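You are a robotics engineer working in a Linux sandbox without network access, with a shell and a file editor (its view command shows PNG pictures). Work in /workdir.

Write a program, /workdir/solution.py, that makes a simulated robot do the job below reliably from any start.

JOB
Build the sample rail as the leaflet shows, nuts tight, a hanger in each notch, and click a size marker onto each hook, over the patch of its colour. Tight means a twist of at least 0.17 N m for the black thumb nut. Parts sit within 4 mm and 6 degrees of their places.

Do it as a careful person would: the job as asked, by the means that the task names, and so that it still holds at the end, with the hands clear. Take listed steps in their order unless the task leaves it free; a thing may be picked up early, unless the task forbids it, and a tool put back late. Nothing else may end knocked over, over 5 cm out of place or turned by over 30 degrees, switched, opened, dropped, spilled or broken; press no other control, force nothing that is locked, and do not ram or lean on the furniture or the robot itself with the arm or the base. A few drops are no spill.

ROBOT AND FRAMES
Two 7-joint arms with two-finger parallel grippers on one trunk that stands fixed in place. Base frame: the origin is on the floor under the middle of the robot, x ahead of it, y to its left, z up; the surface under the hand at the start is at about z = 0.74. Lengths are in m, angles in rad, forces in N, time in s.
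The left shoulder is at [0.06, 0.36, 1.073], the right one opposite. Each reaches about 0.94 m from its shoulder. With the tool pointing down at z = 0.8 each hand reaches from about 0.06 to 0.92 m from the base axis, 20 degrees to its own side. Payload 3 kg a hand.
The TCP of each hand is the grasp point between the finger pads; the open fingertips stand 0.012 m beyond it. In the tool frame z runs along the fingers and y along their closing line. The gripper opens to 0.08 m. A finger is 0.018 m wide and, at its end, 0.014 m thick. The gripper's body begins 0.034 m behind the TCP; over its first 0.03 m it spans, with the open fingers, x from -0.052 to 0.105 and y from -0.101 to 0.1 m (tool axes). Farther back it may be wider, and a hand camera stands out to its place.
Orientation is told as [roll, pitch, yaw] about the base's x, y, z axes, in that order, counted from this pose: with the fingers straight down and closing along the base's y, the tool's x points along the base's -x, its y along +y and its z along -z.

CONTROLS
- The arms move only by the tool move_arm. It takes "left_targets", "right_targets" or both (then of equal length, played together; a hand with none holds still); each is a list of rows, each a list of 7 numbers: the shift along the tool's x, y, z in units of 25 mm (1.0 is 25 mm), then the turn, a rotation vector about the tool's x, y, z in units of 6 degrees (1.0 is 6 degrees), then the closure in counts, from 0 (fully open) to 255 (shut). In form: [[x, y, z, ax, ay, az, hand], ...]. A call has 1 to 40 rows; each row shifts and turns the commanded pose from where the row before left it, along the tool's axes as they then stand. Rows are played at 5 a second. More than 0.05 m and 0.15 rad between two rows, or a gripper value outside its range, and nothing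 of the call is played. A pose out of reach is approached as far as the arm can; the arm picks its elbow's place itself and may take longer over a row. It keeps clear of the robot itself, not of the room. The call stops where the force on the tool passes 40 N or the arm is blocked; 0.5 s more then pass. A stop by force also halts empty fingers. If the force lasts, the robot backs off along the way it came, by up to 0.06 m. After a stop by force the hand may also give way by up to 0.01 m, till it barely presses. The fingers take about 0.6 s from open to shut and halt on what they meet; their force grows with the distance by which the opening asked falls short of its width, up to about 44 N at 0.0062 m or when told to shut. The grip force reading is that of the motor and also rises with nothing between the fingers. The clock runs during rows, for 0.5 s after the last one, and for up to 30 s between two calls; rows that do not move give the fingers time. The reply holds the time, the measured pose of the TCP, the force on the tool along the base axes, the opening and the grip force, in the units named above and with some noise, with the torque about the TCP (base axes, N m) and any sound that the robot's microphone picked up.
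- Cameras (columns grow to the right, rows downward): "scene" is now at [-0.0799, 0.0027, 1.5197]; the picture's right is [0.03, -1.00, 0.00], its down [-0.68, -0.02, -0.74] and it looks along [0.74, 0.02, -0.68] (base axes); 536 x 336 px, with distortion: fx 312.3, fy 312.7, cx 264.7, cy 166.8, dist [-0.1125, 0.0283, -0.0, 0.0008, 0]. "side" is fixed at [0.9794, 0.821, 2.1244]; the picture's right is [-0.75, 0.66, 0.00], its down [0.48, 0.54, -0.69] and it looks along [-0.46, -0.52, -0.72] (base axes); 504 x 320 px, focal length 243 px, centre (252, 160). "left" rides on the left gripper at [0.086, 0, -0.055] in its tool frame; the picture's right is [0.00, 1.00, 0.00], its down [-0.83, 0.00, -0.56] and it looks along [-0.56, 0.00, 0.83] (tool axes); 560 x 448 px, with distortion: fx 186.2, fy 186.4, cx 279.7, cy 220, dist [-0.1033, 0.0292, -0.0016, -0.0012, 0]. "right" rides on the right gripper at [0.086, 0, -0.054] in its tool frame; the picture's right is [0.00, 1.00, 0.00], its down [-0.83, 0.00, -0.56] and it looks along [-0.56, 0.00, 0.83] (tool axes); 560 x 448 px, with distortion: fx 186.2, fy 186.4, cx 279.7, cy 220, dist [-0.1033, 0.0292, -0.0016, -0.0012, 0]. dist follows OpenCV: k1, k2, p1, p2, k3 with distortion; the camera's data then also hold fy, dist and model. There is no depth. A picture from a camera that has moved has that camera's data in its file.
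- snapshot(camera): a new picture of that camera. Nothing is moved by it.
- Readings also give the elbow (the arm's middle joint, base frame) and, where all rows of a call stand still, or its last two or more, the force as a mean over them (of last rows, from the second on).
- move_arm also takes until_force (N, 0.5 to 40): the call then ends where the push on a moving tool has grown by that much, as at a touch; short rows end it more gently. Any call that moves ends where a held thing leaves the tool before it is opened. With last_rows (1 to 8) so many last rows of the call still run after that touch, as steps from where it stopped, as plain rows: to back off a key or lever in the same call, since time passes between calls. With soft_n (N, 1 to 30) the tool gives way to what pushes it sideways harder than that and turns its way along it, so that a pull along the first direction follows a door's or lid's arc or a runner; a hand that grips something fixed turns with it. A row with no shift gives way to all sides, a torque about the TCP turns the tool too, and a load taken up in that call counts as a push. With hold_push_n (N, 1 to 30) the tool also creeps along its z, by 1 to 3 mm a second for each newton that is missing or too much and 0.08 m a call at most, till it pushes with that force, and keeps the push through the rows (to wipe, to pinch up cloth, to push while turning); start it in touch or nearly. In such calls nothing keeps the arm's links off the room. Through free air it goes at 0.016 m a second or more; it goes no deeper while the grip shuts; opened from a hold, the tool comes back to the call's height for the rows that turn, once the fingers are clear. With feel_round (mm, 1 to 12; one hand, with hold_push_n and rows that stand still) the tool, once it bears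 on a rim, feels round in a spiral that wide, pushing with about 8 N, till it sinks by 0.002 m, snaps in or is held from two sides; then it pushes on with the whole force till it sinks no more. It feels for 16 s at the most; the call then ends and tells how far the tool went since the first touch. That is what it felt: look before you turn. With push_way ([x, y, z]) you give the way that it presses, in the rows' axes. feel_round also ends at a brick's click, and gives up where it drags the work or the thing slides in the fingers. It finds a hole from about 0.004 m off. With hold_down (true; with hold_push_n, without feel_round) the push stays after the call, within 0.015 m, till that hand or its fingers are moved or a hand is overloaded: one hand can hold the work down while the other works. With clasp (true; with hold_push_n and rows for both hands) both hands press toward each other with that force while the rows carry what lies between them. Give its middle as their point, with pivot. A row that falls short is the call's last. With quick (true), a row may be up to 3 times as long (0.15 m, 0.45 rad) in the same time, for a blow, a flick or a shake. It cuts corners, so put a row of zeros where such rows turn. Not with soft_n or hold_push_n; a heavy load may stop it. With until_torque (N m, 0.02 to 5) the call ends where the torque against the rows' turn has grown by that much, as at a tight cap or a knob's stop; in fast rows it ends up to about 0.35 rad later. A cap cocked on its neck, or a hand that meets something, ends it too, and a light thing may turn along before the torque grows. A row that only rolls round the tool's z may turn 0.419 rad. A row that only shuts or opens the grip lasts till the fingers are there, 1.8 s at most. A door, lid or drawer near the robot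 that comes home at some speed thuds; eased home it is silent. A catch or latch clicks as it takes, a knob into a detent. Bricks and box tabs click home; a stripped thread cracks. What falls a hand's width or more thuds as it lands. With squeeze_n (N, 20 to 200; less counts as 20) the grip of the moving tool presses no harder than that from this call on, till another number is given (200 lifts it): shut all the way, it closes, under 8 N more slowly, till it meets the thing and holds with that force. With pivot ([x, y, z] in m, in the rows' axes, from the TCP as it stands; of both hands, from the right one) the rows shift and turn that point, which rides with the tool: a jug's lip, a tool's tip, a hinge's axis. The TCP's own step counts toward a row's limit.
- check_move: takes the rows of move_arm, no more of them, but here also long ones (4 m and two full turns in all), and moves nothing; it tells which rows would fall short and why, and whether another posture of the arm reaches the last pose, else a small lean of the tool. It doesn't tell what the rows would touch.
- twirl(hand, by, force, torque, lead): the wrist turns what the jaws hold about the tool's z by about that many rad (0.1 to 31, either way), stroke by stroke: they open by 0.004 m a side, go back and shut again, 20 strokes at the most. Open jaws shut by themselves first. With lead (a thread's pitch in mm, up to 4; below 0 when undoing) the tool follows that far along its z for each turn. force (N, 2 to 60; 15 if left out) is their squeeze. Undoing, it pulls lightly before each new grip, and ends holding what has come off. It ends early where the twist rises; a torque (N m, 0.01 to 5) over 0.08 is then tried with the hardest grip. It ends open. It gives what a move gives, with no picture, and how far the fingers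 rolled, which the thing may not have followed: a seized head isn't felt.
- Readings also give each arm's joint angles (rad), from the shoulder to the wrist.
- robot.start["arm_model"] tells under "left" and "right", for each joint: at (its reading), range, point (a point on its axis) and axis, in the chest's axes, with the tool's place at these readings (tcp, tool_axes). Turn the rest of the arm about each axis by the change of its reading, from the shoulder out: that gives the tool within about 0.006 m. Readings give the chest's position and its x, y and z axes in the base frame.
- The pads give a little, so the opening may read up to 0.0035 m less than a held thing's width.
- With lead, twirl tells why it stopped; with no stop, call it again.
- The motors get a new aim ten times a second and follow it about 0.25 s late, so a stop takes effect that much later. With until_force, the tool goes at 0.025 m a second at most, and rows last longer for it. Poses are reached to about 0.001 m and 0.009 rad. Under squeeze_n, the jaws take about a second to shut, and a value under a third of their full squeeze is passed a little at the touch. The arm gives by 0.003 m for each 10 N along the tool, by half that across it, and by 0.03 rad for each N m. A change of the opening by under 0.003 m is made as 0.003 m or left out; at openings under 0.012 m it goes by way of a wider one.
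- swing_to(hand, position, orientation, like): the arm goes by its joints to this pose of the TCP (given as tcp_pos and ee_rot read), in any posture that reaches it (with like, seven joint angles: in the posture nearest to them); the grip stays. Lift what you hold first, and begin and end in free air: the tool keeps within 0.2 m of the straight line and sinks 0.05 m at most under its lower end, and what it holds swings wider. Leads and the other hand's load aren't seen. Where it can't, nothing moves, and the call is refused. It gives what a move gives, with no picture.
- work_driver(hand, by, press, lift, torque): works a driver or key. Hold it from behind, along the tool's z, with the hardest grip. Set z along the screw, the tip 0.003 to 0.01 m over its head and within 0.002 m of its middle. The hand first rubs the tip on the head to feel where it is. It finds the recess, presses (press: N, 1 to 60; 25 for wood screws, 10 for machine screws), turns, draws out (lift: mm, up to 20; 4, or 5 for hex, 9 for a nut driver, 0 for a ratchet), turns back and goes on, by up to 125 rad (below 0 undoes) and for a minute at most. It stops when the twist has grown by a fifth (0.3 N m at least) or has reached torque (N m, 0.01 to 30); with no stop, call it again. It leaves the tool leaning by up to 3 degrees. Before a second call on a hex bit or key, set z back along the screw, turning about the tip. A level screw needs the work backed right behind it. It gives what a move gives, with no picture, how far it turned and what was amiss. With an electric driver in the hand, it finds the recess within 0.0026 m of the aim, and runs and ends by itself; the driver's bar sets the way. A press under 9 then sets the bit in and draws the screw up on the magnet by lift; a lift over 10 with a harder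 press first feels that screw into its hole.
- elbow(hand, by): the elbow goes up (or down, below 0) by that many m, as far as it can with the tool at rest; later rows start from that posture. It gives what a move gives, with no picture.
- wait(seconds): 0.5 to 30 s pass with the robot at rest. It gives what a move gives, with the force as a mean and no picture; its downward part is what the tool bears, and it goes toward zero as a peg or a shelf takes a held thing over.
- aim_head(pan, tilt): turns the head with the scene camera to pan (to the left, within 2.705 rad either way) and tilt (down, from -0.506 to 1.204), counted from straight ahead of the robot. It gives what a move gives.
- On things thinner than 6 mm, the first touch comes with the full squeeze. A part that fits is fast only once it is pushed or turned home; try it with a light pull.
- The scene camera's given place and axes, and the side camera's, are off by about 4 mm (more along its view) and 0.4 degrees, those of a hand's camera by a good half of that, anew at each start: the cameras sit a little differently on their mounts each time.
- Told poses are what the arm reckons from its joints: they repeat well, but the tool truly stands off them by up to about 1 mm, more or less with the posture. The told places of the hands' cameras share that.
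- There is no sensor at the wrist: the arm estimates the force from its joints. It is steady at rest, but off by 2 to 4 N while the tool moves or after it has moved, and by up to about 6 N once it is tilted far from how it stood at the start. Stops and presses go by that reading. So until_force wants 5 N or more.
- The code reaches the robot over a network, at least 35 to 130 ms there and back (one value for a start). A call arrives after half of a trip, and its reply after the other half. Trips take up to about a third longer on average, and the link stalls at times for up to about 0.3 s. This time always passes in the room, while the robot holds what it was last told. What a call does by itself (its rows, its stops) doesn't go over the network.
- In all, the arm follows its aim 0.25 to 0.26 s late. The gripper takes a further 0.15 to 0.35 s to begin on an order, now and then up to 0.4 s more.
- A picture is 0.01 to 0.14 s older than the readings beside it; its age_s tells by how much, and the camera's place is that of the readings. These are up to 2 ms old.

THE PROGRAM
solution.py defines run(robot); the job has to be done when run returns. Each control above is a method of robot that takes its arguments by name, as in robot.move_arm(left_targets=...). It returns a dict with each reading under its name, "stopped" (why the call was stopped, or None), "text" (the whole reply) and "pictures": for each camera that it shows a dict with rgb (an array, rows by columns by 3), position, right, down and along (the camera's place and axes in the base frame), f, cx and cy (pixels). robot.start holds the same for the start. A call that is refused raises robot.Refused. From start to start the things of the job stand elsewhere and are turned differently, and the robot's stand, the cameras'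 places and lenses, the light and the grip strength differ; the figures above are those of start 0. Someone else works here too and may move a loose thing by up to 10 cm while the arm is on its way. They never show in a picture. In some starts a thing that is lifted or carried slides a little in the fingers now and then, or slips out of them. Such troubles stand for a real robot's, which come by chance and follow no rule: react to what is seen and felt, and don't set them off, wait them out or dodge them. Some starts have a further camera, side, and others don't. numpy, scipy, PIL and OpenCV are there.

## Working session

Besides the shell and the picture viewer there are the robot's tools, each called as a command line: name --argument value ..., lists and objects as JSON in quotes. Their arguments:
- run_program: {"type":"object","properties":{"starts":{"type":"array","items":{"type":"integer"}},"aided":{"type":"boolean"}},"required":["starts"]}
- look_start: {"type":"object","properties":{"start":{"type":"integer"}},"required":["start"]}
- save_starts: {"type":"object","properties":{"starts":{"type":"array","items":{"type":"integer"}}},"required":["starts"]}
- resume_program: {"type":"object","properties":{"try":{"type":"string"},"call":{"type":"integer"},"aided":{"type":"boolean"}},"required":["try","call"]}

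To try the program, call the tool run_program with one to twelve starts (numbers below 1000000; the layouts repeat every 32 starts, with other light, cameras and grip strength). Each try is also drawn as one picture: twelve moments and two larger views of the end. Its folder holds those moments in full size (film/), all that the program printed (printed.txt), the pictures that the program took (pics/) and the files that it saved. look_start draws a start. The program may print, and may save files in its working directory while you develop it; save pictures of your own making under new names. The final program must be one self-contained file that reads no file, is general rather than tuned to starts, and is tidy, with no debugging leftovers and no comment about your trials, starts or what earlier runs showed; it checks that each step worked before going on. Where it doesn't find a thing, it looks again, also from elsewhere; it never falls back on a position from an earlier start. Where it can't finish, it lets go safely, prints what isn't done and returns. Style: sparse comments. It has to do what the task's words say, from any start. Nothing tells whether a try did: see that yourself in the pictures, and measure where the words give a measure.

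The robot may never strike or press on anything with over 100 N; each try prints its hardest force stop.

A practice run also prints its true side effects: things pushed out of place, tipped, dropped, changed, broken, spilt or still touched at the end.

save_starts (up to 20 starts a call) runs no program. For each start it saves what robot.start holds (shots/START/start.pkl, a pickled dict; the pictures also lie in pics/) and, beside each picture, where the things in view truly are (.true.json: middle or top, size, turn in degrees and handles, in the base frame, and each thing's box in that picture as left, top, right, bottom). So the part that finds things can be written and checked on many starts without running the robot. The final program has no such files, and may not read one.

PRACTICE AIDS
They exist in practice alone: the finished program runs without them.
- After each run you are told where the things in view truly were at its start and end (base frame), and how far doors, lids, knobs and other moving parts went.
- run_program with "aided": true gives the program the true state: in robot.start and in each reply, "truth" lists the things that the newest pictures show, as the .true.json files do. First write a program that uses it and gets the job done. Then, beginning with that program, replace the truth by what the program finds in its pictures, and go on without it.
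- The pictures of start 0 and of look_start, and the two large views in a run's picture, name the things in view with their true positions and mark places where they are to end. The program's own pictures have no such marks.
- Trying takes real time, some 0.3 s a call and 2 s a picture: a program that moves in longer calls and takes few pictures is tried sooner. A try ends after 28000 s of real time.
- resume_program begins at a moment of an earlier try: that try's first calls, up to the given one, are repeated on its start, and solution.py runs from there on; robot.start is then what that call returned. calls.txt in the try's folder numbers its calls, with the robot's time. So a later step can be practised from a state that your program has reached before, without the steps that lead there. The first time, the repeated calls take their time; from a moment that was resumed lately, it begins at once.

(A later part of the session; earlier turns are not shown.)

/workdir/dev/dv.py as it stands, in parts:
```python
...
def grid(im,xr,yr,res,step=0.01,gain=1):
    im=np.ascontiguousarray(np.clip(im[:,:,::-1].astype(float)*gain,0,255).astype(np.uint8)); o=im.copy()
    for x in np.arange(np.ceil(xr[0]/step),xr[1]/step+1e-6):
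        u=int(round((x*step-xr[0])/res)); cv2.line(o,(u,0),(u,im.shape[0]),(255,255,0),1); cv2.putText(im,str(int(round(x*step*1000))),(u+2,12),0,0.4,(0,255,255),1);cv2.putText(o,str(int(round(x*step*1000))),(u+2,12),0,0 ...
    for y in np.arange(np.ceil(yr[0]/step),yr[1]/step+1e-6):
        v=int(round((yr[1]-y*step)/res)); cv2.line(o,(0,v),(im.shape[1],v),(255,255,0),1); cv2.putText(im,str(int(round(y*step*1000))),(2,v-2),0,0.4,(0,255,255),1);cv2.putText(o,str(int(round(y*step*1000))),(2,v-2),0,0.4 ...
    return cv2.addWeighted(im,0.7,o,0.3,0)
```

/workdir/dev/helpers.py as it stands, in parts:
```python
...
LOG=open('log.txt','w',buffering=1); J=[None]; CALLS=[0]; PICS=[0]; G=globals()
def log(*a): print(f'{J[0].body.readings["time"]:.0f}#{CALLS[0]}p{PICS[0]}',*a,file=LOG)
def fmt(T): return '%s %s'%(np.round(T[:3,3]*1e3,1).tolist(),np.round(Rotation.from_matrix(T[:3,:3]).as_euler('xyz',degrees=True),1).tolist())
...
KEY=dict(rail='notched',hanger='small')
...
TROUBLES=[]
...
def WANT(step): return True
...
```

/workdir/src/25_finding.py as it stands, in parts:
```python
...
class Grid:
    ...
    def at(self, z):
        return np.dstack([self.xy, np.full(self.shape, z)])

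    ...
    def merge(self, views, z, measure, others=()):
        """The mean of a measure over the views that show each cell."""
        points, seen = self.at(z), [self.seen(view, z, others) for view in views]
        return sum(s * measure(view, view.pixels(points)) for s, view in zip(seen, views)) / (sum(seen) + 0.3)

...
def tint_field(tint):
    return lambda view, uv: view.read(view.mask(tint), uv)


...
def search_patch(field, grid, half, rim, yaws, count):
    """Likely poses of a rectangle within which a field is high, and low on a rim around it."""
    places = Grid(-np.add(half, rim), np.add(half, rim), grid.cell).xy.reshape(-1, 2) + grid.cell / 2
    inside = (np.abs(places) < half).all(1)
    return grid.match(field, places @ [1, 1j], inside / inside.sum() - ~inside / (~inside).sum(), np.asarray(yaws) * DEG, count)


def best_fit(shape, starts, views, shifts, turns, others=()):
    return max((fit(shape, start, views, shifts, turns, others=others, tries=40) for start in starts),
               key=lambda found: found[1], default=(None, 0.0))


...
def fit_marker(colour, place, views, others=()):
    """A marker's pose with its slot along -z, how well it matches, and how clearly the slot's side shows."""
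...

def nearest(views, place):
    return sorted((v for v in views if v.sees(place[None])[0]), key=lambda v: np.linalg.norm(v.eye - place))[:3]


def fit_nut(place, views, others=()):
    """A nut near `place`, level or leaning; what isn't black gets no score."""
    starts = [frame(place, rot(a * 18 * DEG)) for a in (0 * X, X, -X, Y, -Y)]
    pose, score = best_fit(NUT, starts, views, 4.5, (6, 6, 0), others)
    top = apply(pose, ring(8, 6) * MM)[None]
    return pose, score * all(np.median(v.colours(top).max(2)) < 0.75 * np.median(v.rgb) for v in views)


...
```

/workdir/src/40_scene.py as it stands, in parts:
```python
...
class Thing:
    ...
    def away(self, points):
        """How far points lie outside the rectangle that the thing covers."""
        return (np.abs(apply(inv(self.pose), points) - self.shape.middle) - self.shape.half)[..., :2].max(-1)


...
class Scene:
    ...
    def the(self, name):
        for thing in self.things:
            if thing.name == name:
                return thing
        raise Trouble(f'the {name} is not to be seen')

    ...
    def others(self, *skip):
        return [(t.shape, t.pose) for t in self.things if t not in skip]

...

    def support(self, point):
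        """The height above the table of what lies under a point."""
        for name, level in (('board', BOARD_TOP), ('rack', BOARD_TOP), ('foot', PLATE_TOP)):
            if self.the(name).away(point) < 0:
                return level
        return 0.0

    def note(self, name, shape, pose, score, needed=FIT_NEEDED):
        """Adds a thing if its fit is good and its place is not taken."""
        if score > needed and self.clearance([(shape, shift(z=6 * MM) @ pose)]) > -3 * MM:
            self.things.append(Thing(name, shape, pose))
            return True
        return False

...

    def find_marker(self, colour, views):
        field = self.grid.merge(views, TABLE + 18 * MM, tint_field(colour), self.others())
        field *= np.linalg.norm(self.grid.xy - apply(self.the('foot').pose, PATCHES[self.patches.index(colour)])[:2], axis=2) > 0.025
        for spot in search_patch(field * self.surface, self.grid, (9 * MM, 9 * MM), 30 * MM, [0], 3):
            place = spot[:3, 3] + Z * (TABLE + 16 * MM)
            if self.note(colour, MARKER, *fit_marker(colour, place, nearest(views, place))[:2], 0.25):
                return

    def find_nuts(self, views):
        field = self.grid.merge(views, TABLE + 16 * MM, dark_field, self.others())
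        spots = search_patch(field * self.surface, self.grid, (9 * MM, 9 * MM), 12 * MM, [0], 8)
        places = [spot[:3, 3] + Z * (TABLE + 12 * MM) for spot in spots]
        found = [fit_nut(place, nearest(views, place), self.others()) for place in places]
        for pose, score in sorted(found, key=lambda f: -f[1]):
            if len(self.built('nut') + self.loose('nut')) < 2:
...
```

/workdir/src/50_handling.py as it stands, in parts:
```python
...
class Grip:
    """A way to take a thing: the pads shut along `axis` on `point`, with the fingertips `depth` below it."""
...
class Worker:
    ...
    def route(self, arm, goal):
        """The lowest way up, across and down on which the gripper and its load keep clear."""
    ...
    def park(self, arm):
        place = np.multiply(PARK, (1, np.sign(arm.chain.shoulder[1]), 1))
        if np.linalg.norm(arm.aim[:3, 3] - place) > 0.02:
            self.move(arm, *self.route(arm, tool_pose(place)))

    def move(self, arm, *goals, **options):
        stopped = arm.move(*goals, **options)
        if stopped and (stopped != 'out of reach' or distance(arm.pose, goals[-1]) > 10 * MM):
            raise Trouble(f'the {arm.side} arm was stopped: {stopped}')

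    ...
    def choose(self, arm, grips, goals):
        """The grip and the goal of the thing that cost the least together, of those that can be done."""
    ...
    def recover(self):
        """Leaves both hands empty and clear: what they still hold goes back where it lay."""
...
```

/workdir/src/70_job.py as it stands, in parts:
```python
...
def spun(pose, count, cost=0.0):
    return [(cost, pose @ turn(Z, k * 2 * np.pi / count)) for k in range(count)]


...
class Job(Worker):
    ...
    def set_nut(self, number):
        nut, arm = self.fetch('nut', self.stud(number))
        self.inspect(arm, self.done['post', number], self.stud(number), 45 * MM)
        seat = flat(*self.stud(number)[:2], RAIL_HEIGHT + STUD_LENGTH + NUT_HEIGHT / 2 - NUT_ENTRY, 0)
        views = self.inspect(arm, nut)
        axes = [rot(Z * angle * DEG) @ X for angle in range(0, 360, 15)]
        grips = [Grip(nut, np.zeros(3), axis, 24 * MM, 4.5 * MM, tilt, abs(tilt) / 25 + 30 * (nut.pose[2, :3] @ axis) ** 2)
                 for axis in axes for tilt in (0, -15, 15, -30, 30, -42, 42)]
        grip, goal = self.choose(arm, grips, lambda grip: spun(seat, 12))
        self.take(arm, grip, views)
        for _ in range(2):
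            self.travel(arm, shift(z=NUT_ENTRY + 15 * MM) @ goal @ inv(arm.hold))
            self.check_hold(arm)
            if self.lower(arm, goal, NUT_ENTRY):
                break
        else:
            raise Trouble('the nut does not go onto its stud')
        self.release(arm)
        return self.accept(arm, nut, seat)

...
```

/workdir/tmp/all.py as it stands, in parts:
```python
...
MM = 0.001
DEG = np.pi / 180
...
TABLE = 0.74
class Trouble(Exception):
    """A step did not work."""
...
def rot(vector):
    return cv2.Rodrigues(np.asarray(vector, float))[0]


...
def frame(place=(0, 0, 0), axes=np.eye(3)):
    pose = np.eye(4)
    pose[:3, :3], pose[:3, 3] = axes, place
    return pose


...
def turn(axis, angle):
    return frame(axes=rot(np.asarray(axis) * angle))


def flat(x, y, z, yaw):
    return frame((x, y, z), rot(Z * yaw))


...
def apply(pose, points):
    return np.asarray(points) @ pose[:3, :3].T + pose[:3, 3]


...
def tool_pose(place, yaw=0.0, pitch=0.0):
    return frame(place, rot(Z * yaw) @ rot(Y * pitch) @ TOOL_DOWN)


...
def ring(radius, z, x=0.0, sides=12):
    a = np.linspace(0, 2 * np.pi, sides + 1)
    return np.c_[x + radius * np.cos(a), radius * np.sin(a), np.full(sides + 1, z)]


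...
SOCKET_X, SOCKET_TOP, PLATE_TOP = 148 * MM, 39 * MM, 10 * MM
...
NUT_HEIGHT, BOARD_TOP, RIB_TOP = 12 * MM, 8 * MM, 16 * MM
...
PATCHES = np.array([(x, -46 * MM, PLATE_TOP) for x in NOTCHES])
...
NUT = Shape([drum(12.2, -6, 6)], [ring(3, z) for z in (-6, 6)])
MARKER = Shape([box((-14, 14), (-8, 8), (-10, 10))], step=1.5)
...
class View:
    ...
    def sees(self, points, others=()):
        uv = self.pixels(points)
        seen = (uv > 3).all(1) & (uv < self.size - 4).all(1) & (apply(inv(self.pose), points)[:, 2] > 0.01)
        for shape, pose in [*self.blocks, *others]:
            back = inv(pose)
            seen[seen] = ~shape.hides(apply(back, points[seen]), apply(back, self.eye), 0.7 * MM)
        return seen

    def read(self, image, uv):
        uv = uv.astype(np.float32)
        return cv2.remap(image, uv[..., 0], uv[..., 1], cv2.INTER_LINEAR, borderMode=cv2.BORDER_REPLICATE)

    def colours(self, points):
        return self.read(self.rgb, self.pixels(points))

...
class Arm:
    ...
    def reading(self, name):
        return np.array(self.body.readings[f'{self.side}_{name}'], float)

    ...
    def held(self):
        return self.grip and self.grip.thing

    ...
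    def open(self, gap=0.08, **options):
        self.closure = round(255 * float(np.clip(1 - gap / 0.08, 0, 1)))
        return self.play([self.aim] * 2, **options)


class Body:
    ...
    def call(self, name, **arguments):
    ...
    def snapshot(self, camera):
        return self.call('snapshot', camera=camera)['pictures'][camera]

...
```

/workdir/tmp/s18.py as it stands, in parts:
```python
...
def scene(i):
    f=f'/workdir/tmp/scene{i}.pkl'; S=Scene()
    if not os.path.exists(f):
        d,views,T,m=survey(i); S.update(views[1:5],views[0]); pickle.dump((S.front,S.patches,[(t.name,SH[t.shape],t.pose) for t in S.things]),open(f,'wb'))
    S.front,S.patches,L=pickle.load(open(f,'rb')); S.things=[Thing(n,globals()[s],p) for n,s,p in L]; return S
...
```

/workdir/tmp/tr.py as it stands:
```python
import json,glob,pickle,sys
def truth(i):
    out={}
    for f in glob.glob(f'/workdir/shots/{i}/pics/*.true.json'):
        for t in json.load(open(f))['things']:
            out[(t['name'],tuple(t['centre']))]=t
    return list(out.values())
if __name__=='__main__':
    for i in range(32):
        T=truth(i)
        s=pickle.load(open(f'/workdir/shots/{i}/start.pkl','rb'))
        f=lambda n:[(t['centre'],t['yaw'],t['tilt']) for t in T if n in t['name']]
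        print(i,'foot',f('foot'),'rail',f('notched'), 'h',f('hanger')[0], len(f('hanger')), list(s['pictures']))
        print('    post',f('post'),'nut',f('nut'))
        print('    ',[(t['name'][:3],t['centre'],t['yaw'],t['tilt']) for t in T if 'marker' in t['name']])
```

```bash
cd /workdir && cat dev/helpers.py dev/build.py dev/smoke.py dev/rv.py tmp/r1.py; ls runs* | head -60
```

```text
import pickle,glob,time,traceback,os
LOG=open('log.txt','w',buffering=1); J=[None]; CALLS=[0]; PICS=[0]; G=globals()
def log(*a): print(f'{J[0].body.readings["time"]:.0f}#{CALLS[0]}p{PICS[0]}',*a,file=LOG)
def fmt(T): return '%s %s'%(np.round(T[:3,3]*1e3,1).tolist(),np.round(Rotation.from_matrix(T[:3,:3]).as_euler('xyz',degrees=True),1).tolist())
def ftool(a,T):
    l,s=a.lean_and_spin(T); return f'{a.side[0]}{np.round(T[:3,3]*1e3).astype(int).tolist()} lean{np.round(l[:2]/DEG).astype(int).tolist()} spin{s/DEG:.0f}'
KEY=dict(rail='notched',hanger='small')
def cmp(t,pose=None):
    pose=t.pose if pose is None else pose; c=apply(pose,t.shape.middle)
    me=f'y{heading(pose[:3,0])/DEG:.1f} t{np.arccos(np.clip(pose[2,2],-1,1))/DEG:.1f}'
    T=[q for q in J[0].body.readings.get('truth',[]) if KEY.get(t.name,t.name) in q['name']]
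    if not T: return f'{t.name} {np.round(c*1e3,1).tolist()} {me}'
    q=min(T,key=lambda q:np.linalg.norm(c-q['centre']))
    return f"{t.name} {np.round(c*1e3).astype(int).tolist()} err{np.round((c-q['centre'])*1e3,1).tolist()} {me} /y{q['yaw']:.0f} t{q['tilt']}"
def wrapm(cls,name):
    def deco(f):
        old=getattr(cls,name); setattr(cls,name,lambda self,*a,**k:f(old,self,*a,**k))
    return deco
@wrapm(Body,'call')
def _(old,self,name,**k):
    r=old(self,name,**k); CALLS[0]+=1; PICS[0]+=name=='snapshot'
    odd=[l[:170] for l in r['text'].split('\n') if l.startswith(('heard','stopped')) or 'out of reach' in l]
    if name=='twirl': log('  twirl',r['fingers rolled'],r['strokes'],r['stopped'],odd,np.round(r[k['hand']+'_tcp_pos'],4))
    elif k.get('feel_round'): log(name,[l for l in r['text'].split('\n') if not l.startswith(('chest','head','left_j','right_j','left_e','right_e'))],r['stopped'])
    elif odd: log('  ',odd,[r[h+'_ft_force'] for h in('left','right') if h+'_targets' in k])
    return r
DEPTH=[0]
for nm in('refit','refine'):
    @wrapm(Scene,nm)
    def _(old,self,t,v,*a,nm=nm):
        DEPTH[0]+=1
        try: s=old(self,t,v,*a)
        finally: DEPTH[0]-=1
        if not DEPTH[0]: log(' ',nm,len(v),f's{s:.2f}',f'c{t.certainty:.1f}'*(t.name in COLOURS),cmp(t))
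        return s
@wrapm(Scene,'update')
def _(old,self,*a):
    old(self,*a); log('survey',round(self.front,3),*[f'{t.name[:4]}{np.round(t.centre*1e3).astype(int).tolist()}' for t in self.things if not t.built and t.name!='clutter'])
@wrapm(Worker,'check_hold')
def _(old,self,arm):
    h=arm.hold; v=old(self,arm); d=arm.hold@inv(h); m=arm.held.shape.middle
    log('  hold',f'gap{arm.gap*1e3:.1f} d{np.round((apply(arm.hold,arm.grip.point)-apply(h,arm.grip.point))*1e3,1).tolist()}{np.round(rotvec(d)/DEG,1).tolist()}',cmp(arm.held,v.tool@arm.hold),'| before',cmp(arm.held,v.tool@h).split('err')[-1].split(' y')[0]); return v
@wrapm(Worker,'choose')
def _(old,self,arm,*a):
    t0=time.process_time(); g,goal=old(self,arm,*a); log('  choose',g.axis.round(1),f'tilt{g.tilt/DEG:.0f}',ftool(arm,g.pose),'->',ftool(arm,goal@inv(g.hold(g.pose))),f'cpu{time.process_time()-t0:.1f}'); return g,goal
@wrapm(Worker,'grasp')
def _(old,self,arm,*a):
    old(self,arm,*a); log('  grasp',f'gap{arm.gap*1e3:.1f}',arm.reading('gripper_force'),ftool(arm,arm.pose))
@wrapm(Worker,'lower')
def _(old,self,arm,goal,e):
    r=old(self,arm,goal,e); log('  lower',r,np.round((arm.pose@arm.hold-goal)[:3,3]*1e3,1),arm.reading('ft_force'),arm.reading('wrist_torque')); return r
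@wrapm(Job,'press')
def _(old,self,arm,tool,f):
    old(self,arm,tool,f); log('  press',f,np.round((arm.pose-tool)[:3,3]*1e3,1),arm.reading('ft_force'),self.body.heard)
@wrapm(Floorplan,'plan')
def _(old,self,p):
    m,f=old(self,p); log(' plan',round(f,1),[(int(e),round(d*1e3),round(a/DEG)) for e,d,a in m]); return m,f
class Pk(pickle.Pickler):
    def persistent_id(s,o):
        if o is J[0].body.robot: return 'robot'
        if isinstance(o,(Shape,type)): return next((k for k,v in G.items() if v is o),None)
@wrapm(Job,'perform')
def _(old,self,step):
    if not WANT(step): self.done[step]=None; return
    if self.scene.things:
        self.body.call('wait',seconds=0.5); self.body.readings.pop('pictures',None)
        with open(f'state_{self.body.readings["time"]:.1f}.pkl','wb') as f: Pk(f).dump((self,CALLS[0]))
    log('==',*step,f'cpu{time.process_time():.0f}')
    old(self,step)
def print(*a,_p=print,**k):
    if not k and len(a)>2 and isinstance(a[-1],Trouble): log('!!',*a); TROUBLES.append(' '.join(map(str,a))[:70])
    else: _p(*a,**k)
TROUBLES=[]
def judge(job):
    T={}
    def gather():
        for q in job.body.readings.get('truth',[]): T[q['name'],*np.round(np.array(q['centre'])/0.004).tolist()]=q
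    job.body.snapshot('scene'); gather()
    for a in job.body.arms: a.look(); gather()
    T=list(T.values())
    if not T: return
    pickle.dump(T,open('end_truth.pkl','wb'))
    get=lambda n:[q for q in T if n in q['name']]
    r=(get('notched') or get('foot'))[0]; f=get('foot')[0]
    yaw=f['yaw']*DEG; back=inv(flat(*f['centre'][:2],0,yaw)); loc=lambda q:apply(back,q['centre'])*1e3
    bad=[]; worst=dict(pos=0,ang=0)
    def chk(name,cands,want,ang,zt=4):
        if not cands: bad.append(name+' unseen'); return
        q=min(cands,key=lambda q:np.linalg.norm(loc(q)-want)); e=loc(q)-want
        a=abs(wrap(q['yaw']-f['yaw']-ang[0],ang[1])) if ang else 0; t=min(q['tilt'],180-q['tilt']) if 'nut' in name else q['tilt']
        log('  judge',name,e.round(1),round(a),t)
        if np.linalg.norm(e)>4 or abs(e[2])>zt or a>5 or t>5: bad.append(f'{name}{e.round(0).tolist()}a{a:.0f}t{t}')
        else: worst['pos']=max(worst['pos'],round(np.linalg.norm(e),1)); worst['ang']=max(worst['ang'],round(a),t)
    for x in(-148,148): chk('post',get('post'),(x,0,842),(0,90)); chk('nut',get('nut'),(x,0,929),None,0.9)
    chk('rail',get('notched'),(0,0,918),(0,180))
    for k,c in enumerate(COLOURS):
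        chk(f'hanger{k}',get('small'),(NOTCHES[k]*1e3,0,872),(90,360)); chk(c,get(c),(NOTCHES[k]*1e3,0,940),(90,180))
    print('JUDGE',bad[:4] or 'OK',worst,TROUBLES[:6])
def resumed(robot):
    for f in glob.glob(f'/workdir/runs/*/state_{robot.start["time"]:.1f}.pkl'):
        u=pickle.Unpickler(open(f,'rb')); u.persistent_load=lambda k:robot if k=='robot' else G[k]; job,n=u.load()
        if all(np.allclose(job.body.readings[k],robot.start[k],atol=6e-4) for k in('left_tcp_pos','right_tcp_pos')): CALLS[0]=n; return job
def WANT(step): return True
def run(robot):
    J[0]=job=resumed(robot) or Job(robot)
    try:
        try: job.build()
        except Trouble: print('Not done:',job.to_do()[:1])
        job.recover(); log('end',f'cpu{time.process_time():.0f}'); judge(job)
    except Exception: log(traceback.format_exc()); print(traceback.format_exc()[-600:])
"""build.py [test.py]: solution.py from src/*.py (+ dev helpers and a test); without a test the #dev lines are stripped"""
import sys,glob
src=''.join(open(f).read() for f in sorted(glob.glob('/workdir/src/*.py')))
if len(sys.argv)>1: src+='\n\n'+open('/workdir/dev/helpers.py').read()+''.join('\n\n'+open(f).read() for f in sys.argv[1:])
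else: src=''.join(l for l in src.splitlines(True) if not l.rstrip().endswith('#dev'))
compile(src,'solution.py','exec'); open('/workdir/solution.py','w').write(src); print(len(src.splitlines()),'lines')
"""runs solution.py against a kinematic dummy (pictures never change): catches plain Python errors"""
import pickle,runpy,os,json,numpy as np,sys
from scipy.spatial.transform import Rotation as R
os.makedirs('/workdir/tmp/smoke',exist_ok=True); os.chdir('/workdir/tmp/smoke')
D=np.diag([-1.,1,-1])
class Robot:
    class Refused(Exception): pass
    def __init__(s):
        s.start=pickle.load(open('/workdir/shots/0/start.pkl','rb')); s.r={k:v for k,v in s.start.items() if k!='pictures'}; s.r.update(text='',stopped=None); s.n=0
        s.r['truth']=json.load(open('/workdir/shots/0/pics/000_scene.true.json'))['things']
    def rep(s,**k):
        s.n+=1; s.r['time']+=1
        if s.n>int(sys.argv[1] if sys.argv[1:] else 60): raise s.Refused('enough')
        return dict(s.r,**k)
    def move_arm(s,**k):
        for h in('left','right'):
            for row in k.get(h+'_targets',[]):
                M=R.from_euler('xyz',s.r[h+'_ee_rot']).as_matrix()@D
                s.r[h+'_tcp_pos']=(np.array(s.r[h+'_tcp_pos'])+M@np.array(row[:3])*.025).tolist()
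                s.r[h+'_ee_rot']=R.from_matrix(M@R.from_rotvec(np.radians(row[3:6])*6).as_matrix()@D).as_euler('xyz').tolist()
                s.r[h+'_finger_gap']=.08*(1-row[6]/255)
        return s.rep()
    def snapshot(s,camera): return s.rep(pictures={camera:s.start['pictures'][camera]})
    def wait(s,seconds): return s.rep()
runpy.run_path('/workdir/solution.py')['run'](Robot())
if os.path.exists('log.txt'): print(''.join(l[:160]+'\n'*(len(l)>160) for l in open('log.txt').readlines()[-8:]))
"""a run's saved state and pictures, offline"""
from sv import *
import __main__,builtins
class U(pickle.Unpickler):
    def persistent_load(s,k): return None if k=='robot' else globals()[k]
def state(run,t=None):
    fs=sorted(glob.glob(f'/workdir/runs/{run}/state_*.pkl'),key=lambda f:float(f.split('_')[-1][:-4]))
    f=fs[-1] if t is None else min(fs,key=lambda f:abs(float(f.split('_')[-1][:-4])-t))
    return U(open(f,'rb')).load()[0]
def view(job,run,name,gap=0.08):
    p=load(f'/workdir/runs/{run}/pics/{name}.png'); side=name.split('_')[1]
    if side=='scene': return View(p)
    a=job.body.arms[side=='right']; v=View(p,a.mount); v.tool=v.told@inv(a.lens); v.blocks=gripper(v.tool,gap)[:-1]; return v
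def names(run,a,b): return [f.split('/')[-1][:-4] for f in sorted(glob.glob(f'/workdir/runs/{run}/pics/*.png')) if a<=int(f.split('/')[-1].split('_')[0])<=b]
import sys; sys.path.insert(0,'/workdir/dev')
from rv import *
run='018_start98'; job=state(run); S=job.scene
N=[n for n in names(run,213,237)]; print(N)
V=[view(job,run,n) for n in N if 'scene' not in n]
S.things=[t for t in S.things if not(t.name=='nut' and not t.built)]
ims=[]
for vs in (V[:4],V):
    field = S.grid.merge(vs, TABLE + 16 * MM, dark_field, S.others())
    spots = search_patch(field * S.surface, S.grid, (9 * MM, 9 * MM), 12 * MM, [0], 8)
    for s in spots:
        p=s[:3,3]+Z*(TABLE+12*MM); pose,sc=fit_nut(p,nearest(vs,p),S.others()); print(np.round(p*1e3),round(sc,2),show(pose))
    ims.append(np.dstack([np.clip(field*200+60,0,255).astype(np.uint8)]*3)[::-1,::-1].copy())
mont(ims,'/workdir/tmp/a.png',1,2)
003_start0
004_start0
005_start0
006_start0
007_start0
008_start0
008_start2
009_start2
010_start25
011_start25
012_start25
013_start1
013_start10
013_start11
013_start12
013_start13
013_start14
013_start3
013_start4
013_start6
013_start7
013_start8
013_start9
014_start0
014_start10
014_start11
014_start20
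014_start25
014_start26
014_start3
014_start4
014_start5
014_start7
015_start11
015_start7
016_start11
018_start101
018_start96
018_start98
```

```bash
cd /workdir && cat dev/sv.py | head -40; cat dev/mont.py | head -30; ls runs/018_start98 | head -30; ls runs/018_start98/pics | wc -l; tail -25 runs/018_start98/log.txt | cut -c1-220; tail -3 runs/018_start98/calls.txt | cut -c1-300
```

```text
"""dev helpers on top of the src modules"""
import glob,json,pickle,sys,re,time
sys.path.insert(0,'/workdir/dev'); sys.path.insert(0,'/workdir/tmp')
from mont import mont
exec(compile(''.join(open(f).read() for f in sorted(glob.glob('/workdir/src/*.py'))),'/workdir/tmp/all.py','exec'))
open('/workdir/tmp/all.py','w').write(''.join(open(f).read() for f in sorted(glob.glob('/workdir/src/*.py'))))
np.set_printoptions(precision=4,suppress=True,linewidth=160)
def load(f):
    d=json.load(open(f[:-4]+'.json')); d['rgb']=cv2.imread(f)[:,:,::-1].copy(); return d
def draw(view,items,s=3,pad=25,gain=1.0,others=(),full=False,text=''):
    im=cv2.resize(np.clip(view.rgb[:,:,::-1]*gain,0,255).astype(np.uint8),None,fx=s,fy=s,interpolation=cv2.INTER_CUBIC); U=[]
    for k,(sh,T) in enumerate(items):
        p,n,w,fr=outline(sh,T,view,others); p=p[fr]; uv=(view.pixels(apply(T,p))+0.5)*s-0.5; U.append(uv)
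        for q in uv: cv2.circle(im,(int(round(q[0]*4)),int(round(q[1]*4))),3,[(255,0,255),(0,255,0),(255,255,0)][k%3],-1,cv2.LINE_AA,2)
    if not full and sum(map(len,U)):
        U=np.concatenate(U); a=np.maximum(U.min(0)-pad*s,0).astype(int); b=(U.max(0)+pad*s).astype(int); im=im[a[1]:b[1],a[0]:b[0]].copy()
    cv2.putText(im,text,(2,12),0,0.45,(0,255,255),1)
    return im
def fitbox(im,w,h):
    s=min(w/im.shape[1],h/im.shape[0]); return cv2.resize(im,None,fx=s,fy=s,interpolation=cv2.INTER_AREA if s<1 else cv2.INTER_CUBIC)
def show(T): return '%s %s'%(np.round(T[:3,3]*1e3,1),np.round(Rotation.from_matrix(T[:3,:3]).as_euler('xyz',degrees=True),1))
import sys,cv2,numpy as np,glob
def mont(files,out,cols=3,s=1.0,crop=None):
    ims=[]
    for f in files:
        im=cv2.imread(f) if isinstance(f,str) else f
        if crop: im=im[crop[1]:crop[3],crop[0]:crop[2]]
        im=cv2.resize(im,None,fx=s,fy=s,interpolation=cv2.INTER_CUBIC if s>=1 else cv2.INTER_AREA)
        if isinstance(f,str): cv2.putText(im,f.split('/')[-1][:-4],(3,14),0,0.5,(0,255,255),1)
        ims.append(im)
    H=max(i.shape[0] for i in ims);W=max(i.shape[1] for i in ims)
    o=np.zeros((H*((len(ims)+cols-1)//cols),W*cols,3),np.uint8)
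    for k,i in enumerate(ims): o[k//cols*H:k//cols*H+i.shape[0],k%cols*W:k%cols*W+i.shape[1]]=i
    cv2.imwrite(out,o)
if __name__=='__main__':
    import argparse
    a=argparse.ArgumentParser(); a.add_argument('f',nargs='+'); a.add_argument('-o',default='/workdir/tmp/a.png'); a.add_argument('-c',type=int,default=3); a.add_argument('-s',type=float,default=1); a.add_argument('-r',default=None)
    a=a.parse_args(); mont(a.f,a.o,a.c,a.s,[int(x) for x in a.r.split(',')] if a.r else None)
calls.txt
end_truth.pkl
film
film.png
log.txt
pics
printed.txt
solution.py
state_145.6.pkl
state_198.2.pkl
state_238.2.pkl
state_431.2.pkl
state_57.6.pkl
state_99.3.pkl
192
572#227p67 survey 0.597 foot[680, 38, 760] leaf[1086, -15, 870] boar[793, -283, 748] rack[811, 364, 744] hang[796, 275, 812] hang[809, 346, 811] hang[802, 311, 811] hang[815, 382, 812] hang[821, 417, 812] hang[827, 453, 
572#227p67 !! nut 2 - no nut is to be seen
603#240p72 survey 0.597 foot[680, 38, 760] leaf[1086, -15, 870] boar[793, -283, 748] rack[811, 364, 744] hang[796, 275, 812] hang[808, 346, 812] hang[802, 310, 812] hang[820, 417, 813] hang[816, 382, 812] hang[827, 452, 
628#253p78 survey 0.597 foot[680, 38, 760] leaf[1086, -15, 870] boar[793, -283, 748] rack[811, 364, 744] hang[796, 275, 812] hang[808, 346, 812] hang[803, 311, 812] hang[820, 417, 813] hang[815, 382, 812] hang[827, 452, 
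628#253p78 !! nut 2 - no nut is to be seen
661#266p83 survey 0.597 foot[680, 38, 760] leaf[1086, -15, 870] boar[793, -283, 748] rack[811, 364, 744] hang[797, 275, 812] hang[810, 346, 811] hang[802, 311, 812] hang[821, 417, 813] hang[815, 382, 813] hang[827, 453, 
689#279p89 survey 0.597 foot[680, 38, 760] leaf[1086, -15, 870] boar[793, -283, 748] rack[811, 364, 744] hang[797, 275, 812] hang[810, 347, 811] hang[803, 311, 812] hang[815, 382, 813] hang[821, 417, 813] hang[827, 453, 
689#279p89 !! nut 2 - no nut is to be seen
706#281p89 end cpu127
706#284p92   judge post [-0.1 -1.2  0. ] 1 0
706#284p92   judge nut [-0.1 -1.2  0. ] 0 0
706#284p92   judge post [-0.2  0.3  0. ] 0 0
706#284p92   judge nut [-296.1   -1.2    0. ] 0 0
706#284p92   judge rail [0.3 1.  0. ] 0 0
706#284p92   judge hanger0 [-97.1 176.1 -60. ] 26 0
706#284p92   judge yellow [ 494.9    9.5 -184. ] 74 90
706#284p92   judge hanger1 [-137.1  176.1  -60. ] 26 0
706#284p92   judge orange [ 374.7 -143.3 -184. ] 21 90
706#284p92   judge hanger2 [-177.1  176.1  -60. ] 26 0
706#284p92   judge red [ 453.7   72.3 -182. ] 18 0
706#284p92   judge hanger3 [-217.1  176.1  -60. ] 26 0
706#284p92   judge purple [ 434.4  -40.8 -190. ] 2 0
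706#284p92   judge hanger4 [-257.1  176.1  -60. ] 26 0
706#284p92   judge blue [ 390.5  123.6 -182. ] 18 0
706#284p92   judge hanger5 [-297.1  176.1  -60. ] 26 0
282 706.5 s snapshot
283 706.6 s snapshot
284 706.7 s snapshot
```

```bash
cd /workdir && python tmp/s19.py 2>&1 | tail -34 | cut -c1-200
```

```text
(no output)
```

```bash
cd /workdir && cat tmp/s19.py; grep -n "heard\|!!" runs/018_start98/log.txt | head -20 | cut -c1-200; python dev/mont.py runs/018_start98/pics/21[3-6]_*.png -c 2 -s 1.3
```

```text
import sys,os; sys.path.insert(0,'/workdir/dev')
from s18 import *
from tr import truth
def rough(i):
    T=truth(i); S=Scene(); A=lambda n,sh,p: S.things.append(Thing(n,sh,p))
    t=named(T,'foot')[0]; A('foot',FOOT,flat(*t['centre'][:2],TABLE,t['yaw']*DEG))
    t=max(named(T,'post'),key=lambda t:t['centre'][1]); A('board',BOARD,flat(*t['centre'][:2],TABLE,wrap(t['yaw']+90,180)*DEG)@shift(.041,-.030))
    H=named(T,'small'); y=np.median([h['yaw'] for h in H])*DEG; A('rack',RACK,flat(*np.mean([h['centre'] for h in H],0)[:2],TABLE,y))
    for h in H: A('hanger',HANGER,flat(*h['centre'][:2],.864,y))
    t=named(T,'notched')[0]; A('rail',RAIL,flat(*t['centre'][:2],0,t['yaw']*DEG)@resting(RAIL,turn(X,t['tilt']*DEG),.016*(t['tilt']<9)))
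    st=pickle.load(open(f'/workdir/shots/{i}/start.pkl','rb')); V=[View(st['pictures'][k]) for k in('left','right','scene')]
    S.find_front(V); A('leaflet',LEAFLET,shift(S.front+.403,.03,TABLE)@turn(Y,29*DEG)); A('clutter',CLUTTER,shift(S.front+.403,.03,TABLE))
    return S,len(H)
if __name__=='__main__':
  ims=[]; b=Body(R(0))
  for i in range(32):
    S,n=rough(i); t0=time.time(); P=Floorplan(S,b.arms); F=S.the('foot').pose; mv,fl=P.plan(F)
    im=np.dstack([np.clip(P.low_room*12000,0,255).astype(np.uint8)]*3); im[int((S.front-.3)/.003)]=(0,0,255)
    def dr(F,c): cv2.polylines(im,[np.array([P.cells(np.array(complex(*apply(F,(x*.172,y*.06,0))[:2])))[::-1] for x,y in((1,1),(1,-1),(-1,-1),(-1,1))],np.int32)],True,c)
    dr(F,(255,0,0))
    for m in mv: F=foot_way(F,*m)[-1]
    dr(F,(0,0,255)); im=im[60:250,140:400].copy(); cv2.putText(im,f'{i} n{len(mv)} f{fl:.1f}',(2,12),0,.45,(0,120,0),1); ims.append(im)
  mont(ims,'/workdir/tmp/a.png',7,.85)
62:465#174p45    ['heard: thud', 'stopped in row 14 (right hand): the held thing left the tool; the commanded pose is now the measured one'] [[1.6, -0.7, 0.9]]
63:465#174p45 !! nut 2 - the right arm was stopped: stopped in row 14 (right hand): the held thing left the tool; the commanded pose is now the measured one
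66:515#201p56 !! nut 2 - no nut is to be seen
69:572#227p67 !! nut 2 - no nut is to be seen
72:628#253p78 !! nut 2 - no nut is to be seen
75:689#279p89 !! nut 2 - no nut is to be seen
```

View /workdir/tmp/a.png

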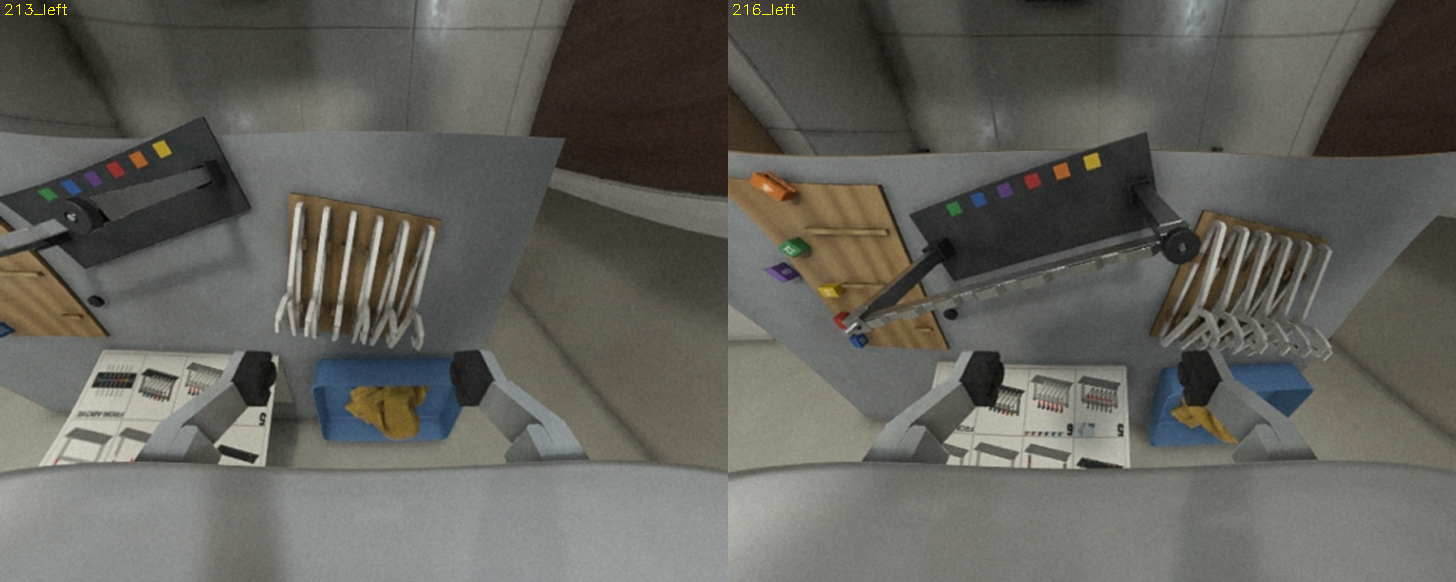

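```bash
cd /workdir && python - <<'E'
import re
def sub(f,a,b,n=1):
    s=open(f).read(); assert s.count(a)>=1,(f,a); open(f,'w').write(s.replace(a,b) if n==0 else s.replace(a,b,n))
f='src/25_finding.py'
sub(f,'''def nearest(views, place):
    return sorted((v for v in views if v.sees(place[None])[0]), key=lambda v: np.linalg.norm(v.eye - place))[:3]


def fit_nut(place, views, others=()):
    """A nut near `place`, level or leaning; what isn't black gets no score."""
    starts = [frame(place, rot(a * 18 * DEG)) for a in (0 * X, X, -X, Y, -Y)]
    pose, score = best_fit(NUT, starts, views, 4.5, (6, 6, 0), others)
    top = apply(pose, ring(8, 6) * MM)[None]
    return pose, score * all(np.median(v.colours(top).max(2)) < 0.75 * np.median(v.rgb) for v in views)
''','''def nearest(views, place, others):
    return sorted((v for v in views if v.sees(place[None], others)[0]), key=lambda v: np.linalg.norm(v.eye - place))[:3]


def fit_nut(place, views, others=()):
    """A nut near `place`, level, leaning or on edge; what isn't black gets no score."""
    starts = [frame(place, rot(a * 18 * DEG)) for a in (0 * X, X, -X, Y, -Y)]
    standing = [flat(*place, yaw * DEG) @ turn(X, 90 * DEG) for yaw in range(0, 180, 30)]
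    pose, score = best_fit(NUT, starts, views, 4.5, (6, 6, 0), others)
    on_edge, rival = best_fit(NUT, standing, views, 4.5, (0, 0, 10), others)
    if rival > score + 0.05:
        pose, score = on_edge, rival
    body = apply(pose, ring(8, 0) * MM)[None]
    shades = [np.median(v.colours(body).max(2)) / np.median(v.rgb) for v in nearest(views, pose[:3, 3], others)]
    return pose, score * (np.median(shades or 1) < 0.65)
''')
f='src/40_scene.py'
sub(f,'''    def support(self, point):
        """The height above the table of what lies under a point."""
        for name, level in (('board', BOARD_TOP), ('rack', BOARD_TOP), ('foot', PLATE_TOP)):
            if self.the(name).away(point) < 0:
                return level
        return 0.0
''','''    def support(self, points):
        """The height above the table of what lies under each point."""
        return np.max([level * (self.the(name).away(points) < 0)
                       for name, level in (('board', BOARD_TOP), ('rack', BOARD_TOP), ('foot', PLATE_TOP))], axis=0)
''')
sub(f,'''    def find_marker(self, colour, views):
        field = self.grid.merge(views, TABLE + 18 * MM, tint_field(colour), self.others())
        field *= np.linalg.norm(self.grid.xy - apply(self.the('foot').pose, PATCHES[self.patches.index(colour)])[:2], axis=2) > 0.025
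        for spot in search_patch(field * self.surface, self.grid, (9 * MM, 9 * MM), 30 * MM, [0], 3):
            place = spot[:3, 3] + Z * (TABLE + 16 * MM)
            if self.note(colour, MARKER, *fit_marker(colour, place, nearest(views, place))[:2], 0.25):
                return

    def find_nuts(self, views):
        field = self.grid.merge(views, TABLE + 16 * MM, dark_field, self.others())
        spots = search_patch(field * self.surface, self.grid, (9 * MM, 9 * MM), 12 * MM, [0], 8)
        places = [spot[:3, 3] + Z * (TABLE + 12 * MM) for spot in spots]
        found = [fit_nut(place, nearest(views, place), self.others()) for place in places]
''','''    def blots(self, views, measure, count, within=1):
        """The places on the table or on what lies flat on it where a measure is high over a small spot."""
        field = self.grid.merge(views, TABLE + self.support(self.grid.at(TABLE)) + 9 * MM, measure, self.others())
        field -= ndimage.grey_opening(field, 15)
        places = [spot[:3, 3] for spot in search_patch(field * self.surface * within, self.grid, (9 * MM, 9 * MM), 15 * MM, [0], count)]
        return [place + Z * (TABLE + self.support(place) + 8 * MM) for place in places]

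    def find_marker(self, colour, views):
        patch = apply(self.the('foot').pose, PATCHES[self.patches.index(colour)])
        for place in self.blots(views, tint_field(colour), 3, np.linalg.norm(self.grid.xy - patch[:2], axis=2) > 0.02):
            if self.note(colour, MARKER, *fit_marker(colour, place, nearest(views, place, self.others()))[:2], 0.25):
                return

    def find_nuts(self, views):
        found = [fit_nut(place, nearest(views, place, self.others()), self.others()) for place in self.blots(views, dark_field, 6)]
''')
f='src/50_handling.py'
sub(f,'''            self.move(arm, *self.route(arm, tool_pose(place)))

''','''            self.move(arm, *self.route(arm, tool_pose(place)))
        if abs(arm.reading('joint angles')[2]) > 0.7 and not arm.held:
            self.body.call('swing_to', hand=arm.side, position=list(place), orientation=[0, 0, 0], like=list(arm.chain.zero))
            arm.aim = arm.pose

''')
f='src/70_job.py'
sub(f,'''        axes = [rot(Z * angle * DEG) @ X for angle in range(0, 360, 15)]
        grips = [Grip(nut, np.zeros(3), axis, 24 * MM, 4.5 * MM, tilt, abs(tilt) / 25 + 30 * (nut.pose[2, :3] @ axis) ** 2)
                 for axis in axes for tilt in (0, -15, 15, -30, 30, -42, 42)]
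        grip, goal = self.choose(arm, grips, lambda grip: spun(seat, 12))
''','''        axes = [rot(Z * angle * DEG) @ X for angle in range(0, 360, 15)]
        grips = [Grip(nut, np.zeros(3), axis, 24 * MM, 4.5 * MM, tilt, abs(tilt) / 25 + 30 * (nut.pose[2, :3] @ axis) ** 2)
                 for axis in axes if abs(nut.pose[2, :3] @ axis) < 0.4 for tilt in (0, -15, 15, -30, 30, -42, 42)]
        grip, goal = self.choose(arm, grips, lambda grip: spun(seat, 12) + spun(seat @ turn(X, np.pi), 12))
''')
f='dev/helpers.py'
sub(f,"    odd=[l","    if name=='snapshot' and 'truth' in r: pickle.dump((CALLS[0],PICS[0],k['camera'],r['truth']),TRUTHS); TRUTHS.flush()\n    if name=='swing_to': log('  swing',k['hand'],r[k['hand']+'_joint angles'])\n    odd=[l")
sub(f,"LOG=open(","TRUTHS=open('truths.pkl','wb'); LOG=open(")
sub(f,'''    log('==',*step,f'cpu{time.process_time():.0f}')
    old(self,step)
''','''    log('==',*step,f'cpu{time.process_time():.0f}',[round(float(a.reading('joint angles')[2]),1) for a in self.body.arms]); UNSEEN[0]=0
    try: old(self,step)
    except (Trouble,Skip):
        if step[0] in('foot','post','rail'): raise Trouble('fatal')
        self.done[step]=None; log('!! SKIP',*step); TROUBLES.append(f'SKIP {step}')
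        if step[0]=='nut': self.done['tight nut',step[1]]=None
        if step[0]=='hanger': self.done['marker',self.scene.patches[step[1]]]=None
        self.recover()
class Skip(Exception): pass
UNSEEN=[0]
''')
sub(f,"TROUBLES.append(' '.join(map(str,a))[:70])\n","""TROUBLES.append(' '.join(map(str,a)).replace('the ','').replace('arm was stopped: stopped in ','')[:70]); lost(a)\n""")
sub(f,"TROUBLES=[]\n","""TROUBLES=[]
def lost(a):
    if 'left the tool' in str(a[-1]) or 'slipped' in str(a[-1]):
        b=J[0].body; arm=next(x for x in b.arms if x.held); b.call('wait',seconds=1.5); b.snapshot('scene'); n=KEY.get(arm.held.name,arm.held.name)
        log('  DROP',arm.held.name,'from',fmt(arm.held.pose),'at',fmt(arm.pose@arm.hold),'truth',[(np.round(np.array(q['centre'])*1e3).astype(int).tolist(),q['yaw'],q['tilt']) for q in b.readings.get('truth',[]) if n in q['name']])
    if 'to be seen' in str(a[-1]):
        UNSEEN[0]+=1
        if UNSEEN[0]>=GIVE_UP[0]: raise Skip()
GIVE_UP=[1]
""")
sub(f,"    if not WANT(step): self.done[step]=None; return\n","    if not WANT(step): self.done[step]=None; return\n")
E
cat tmp/s15.py | head -30; python tmp/r1.py | tail -20; python tmp/s19.py
```

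```text
import sys; sys.path.insert(0,'/workdir/dev')
from sd import *
KEY=dict(rail='notched',hanger='small')
def report(S,T):
    out=[]
    for t in S.things:
        c=named(T,KEY.get(t.name,t.name)); e=min((np.round((t.centre-q['centre'])*1e3).astype(int).tolist() for q in c),key=np.linalg.norm) if c else None
        if e is None and t.name in('rack','board','leaflet','blue','green'): continue
        if e is None or max(map(abs,e))>4: out.append((t.name,e))
    n=[t.name for t in S.things]
    return len(n),out,[k for k,c in dict(foot=1,leaflet=1,board=1,rack=1,hanger=6,post=2,rail=1,nut=2,**dict.fromkeys(COLOURS,1)).items() if n.count(k)!=c]
if __name__=='__main__':
  for i in IDS[:int(sys.argv[1])]:
    d,views,T,m=survey(i); t0=time.time(); S=Scene(); S.update(views[1:5],views[0])
    print(i,round(time.time()-t0,1),round(S.front,3),S.patches==list(COLOURS),*report(S,T),[round(t.pose[2,1]/DEG) for t in S.loose('hanger')])
['213_left', '216_left', '219_right', '221_right', '223_scene', '225_left', '227_left', '230_right', '232_right', '234_right', '237_scene']Traceback (most recent call last):
  File "/workdir/tmp/r1.py", line 12, in <module>
    p=s[:3,3]+Z*(TABLE+12*MM); pose,sc=fit_nut(p,nearest(vs,p),S.others()); print(np.round(p*1e3),round(sc,2),show(pose))
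                                                 ~~~~~~~^^^^^^
TypeError: nearest() missing 1 required positional argument: 'others'
```

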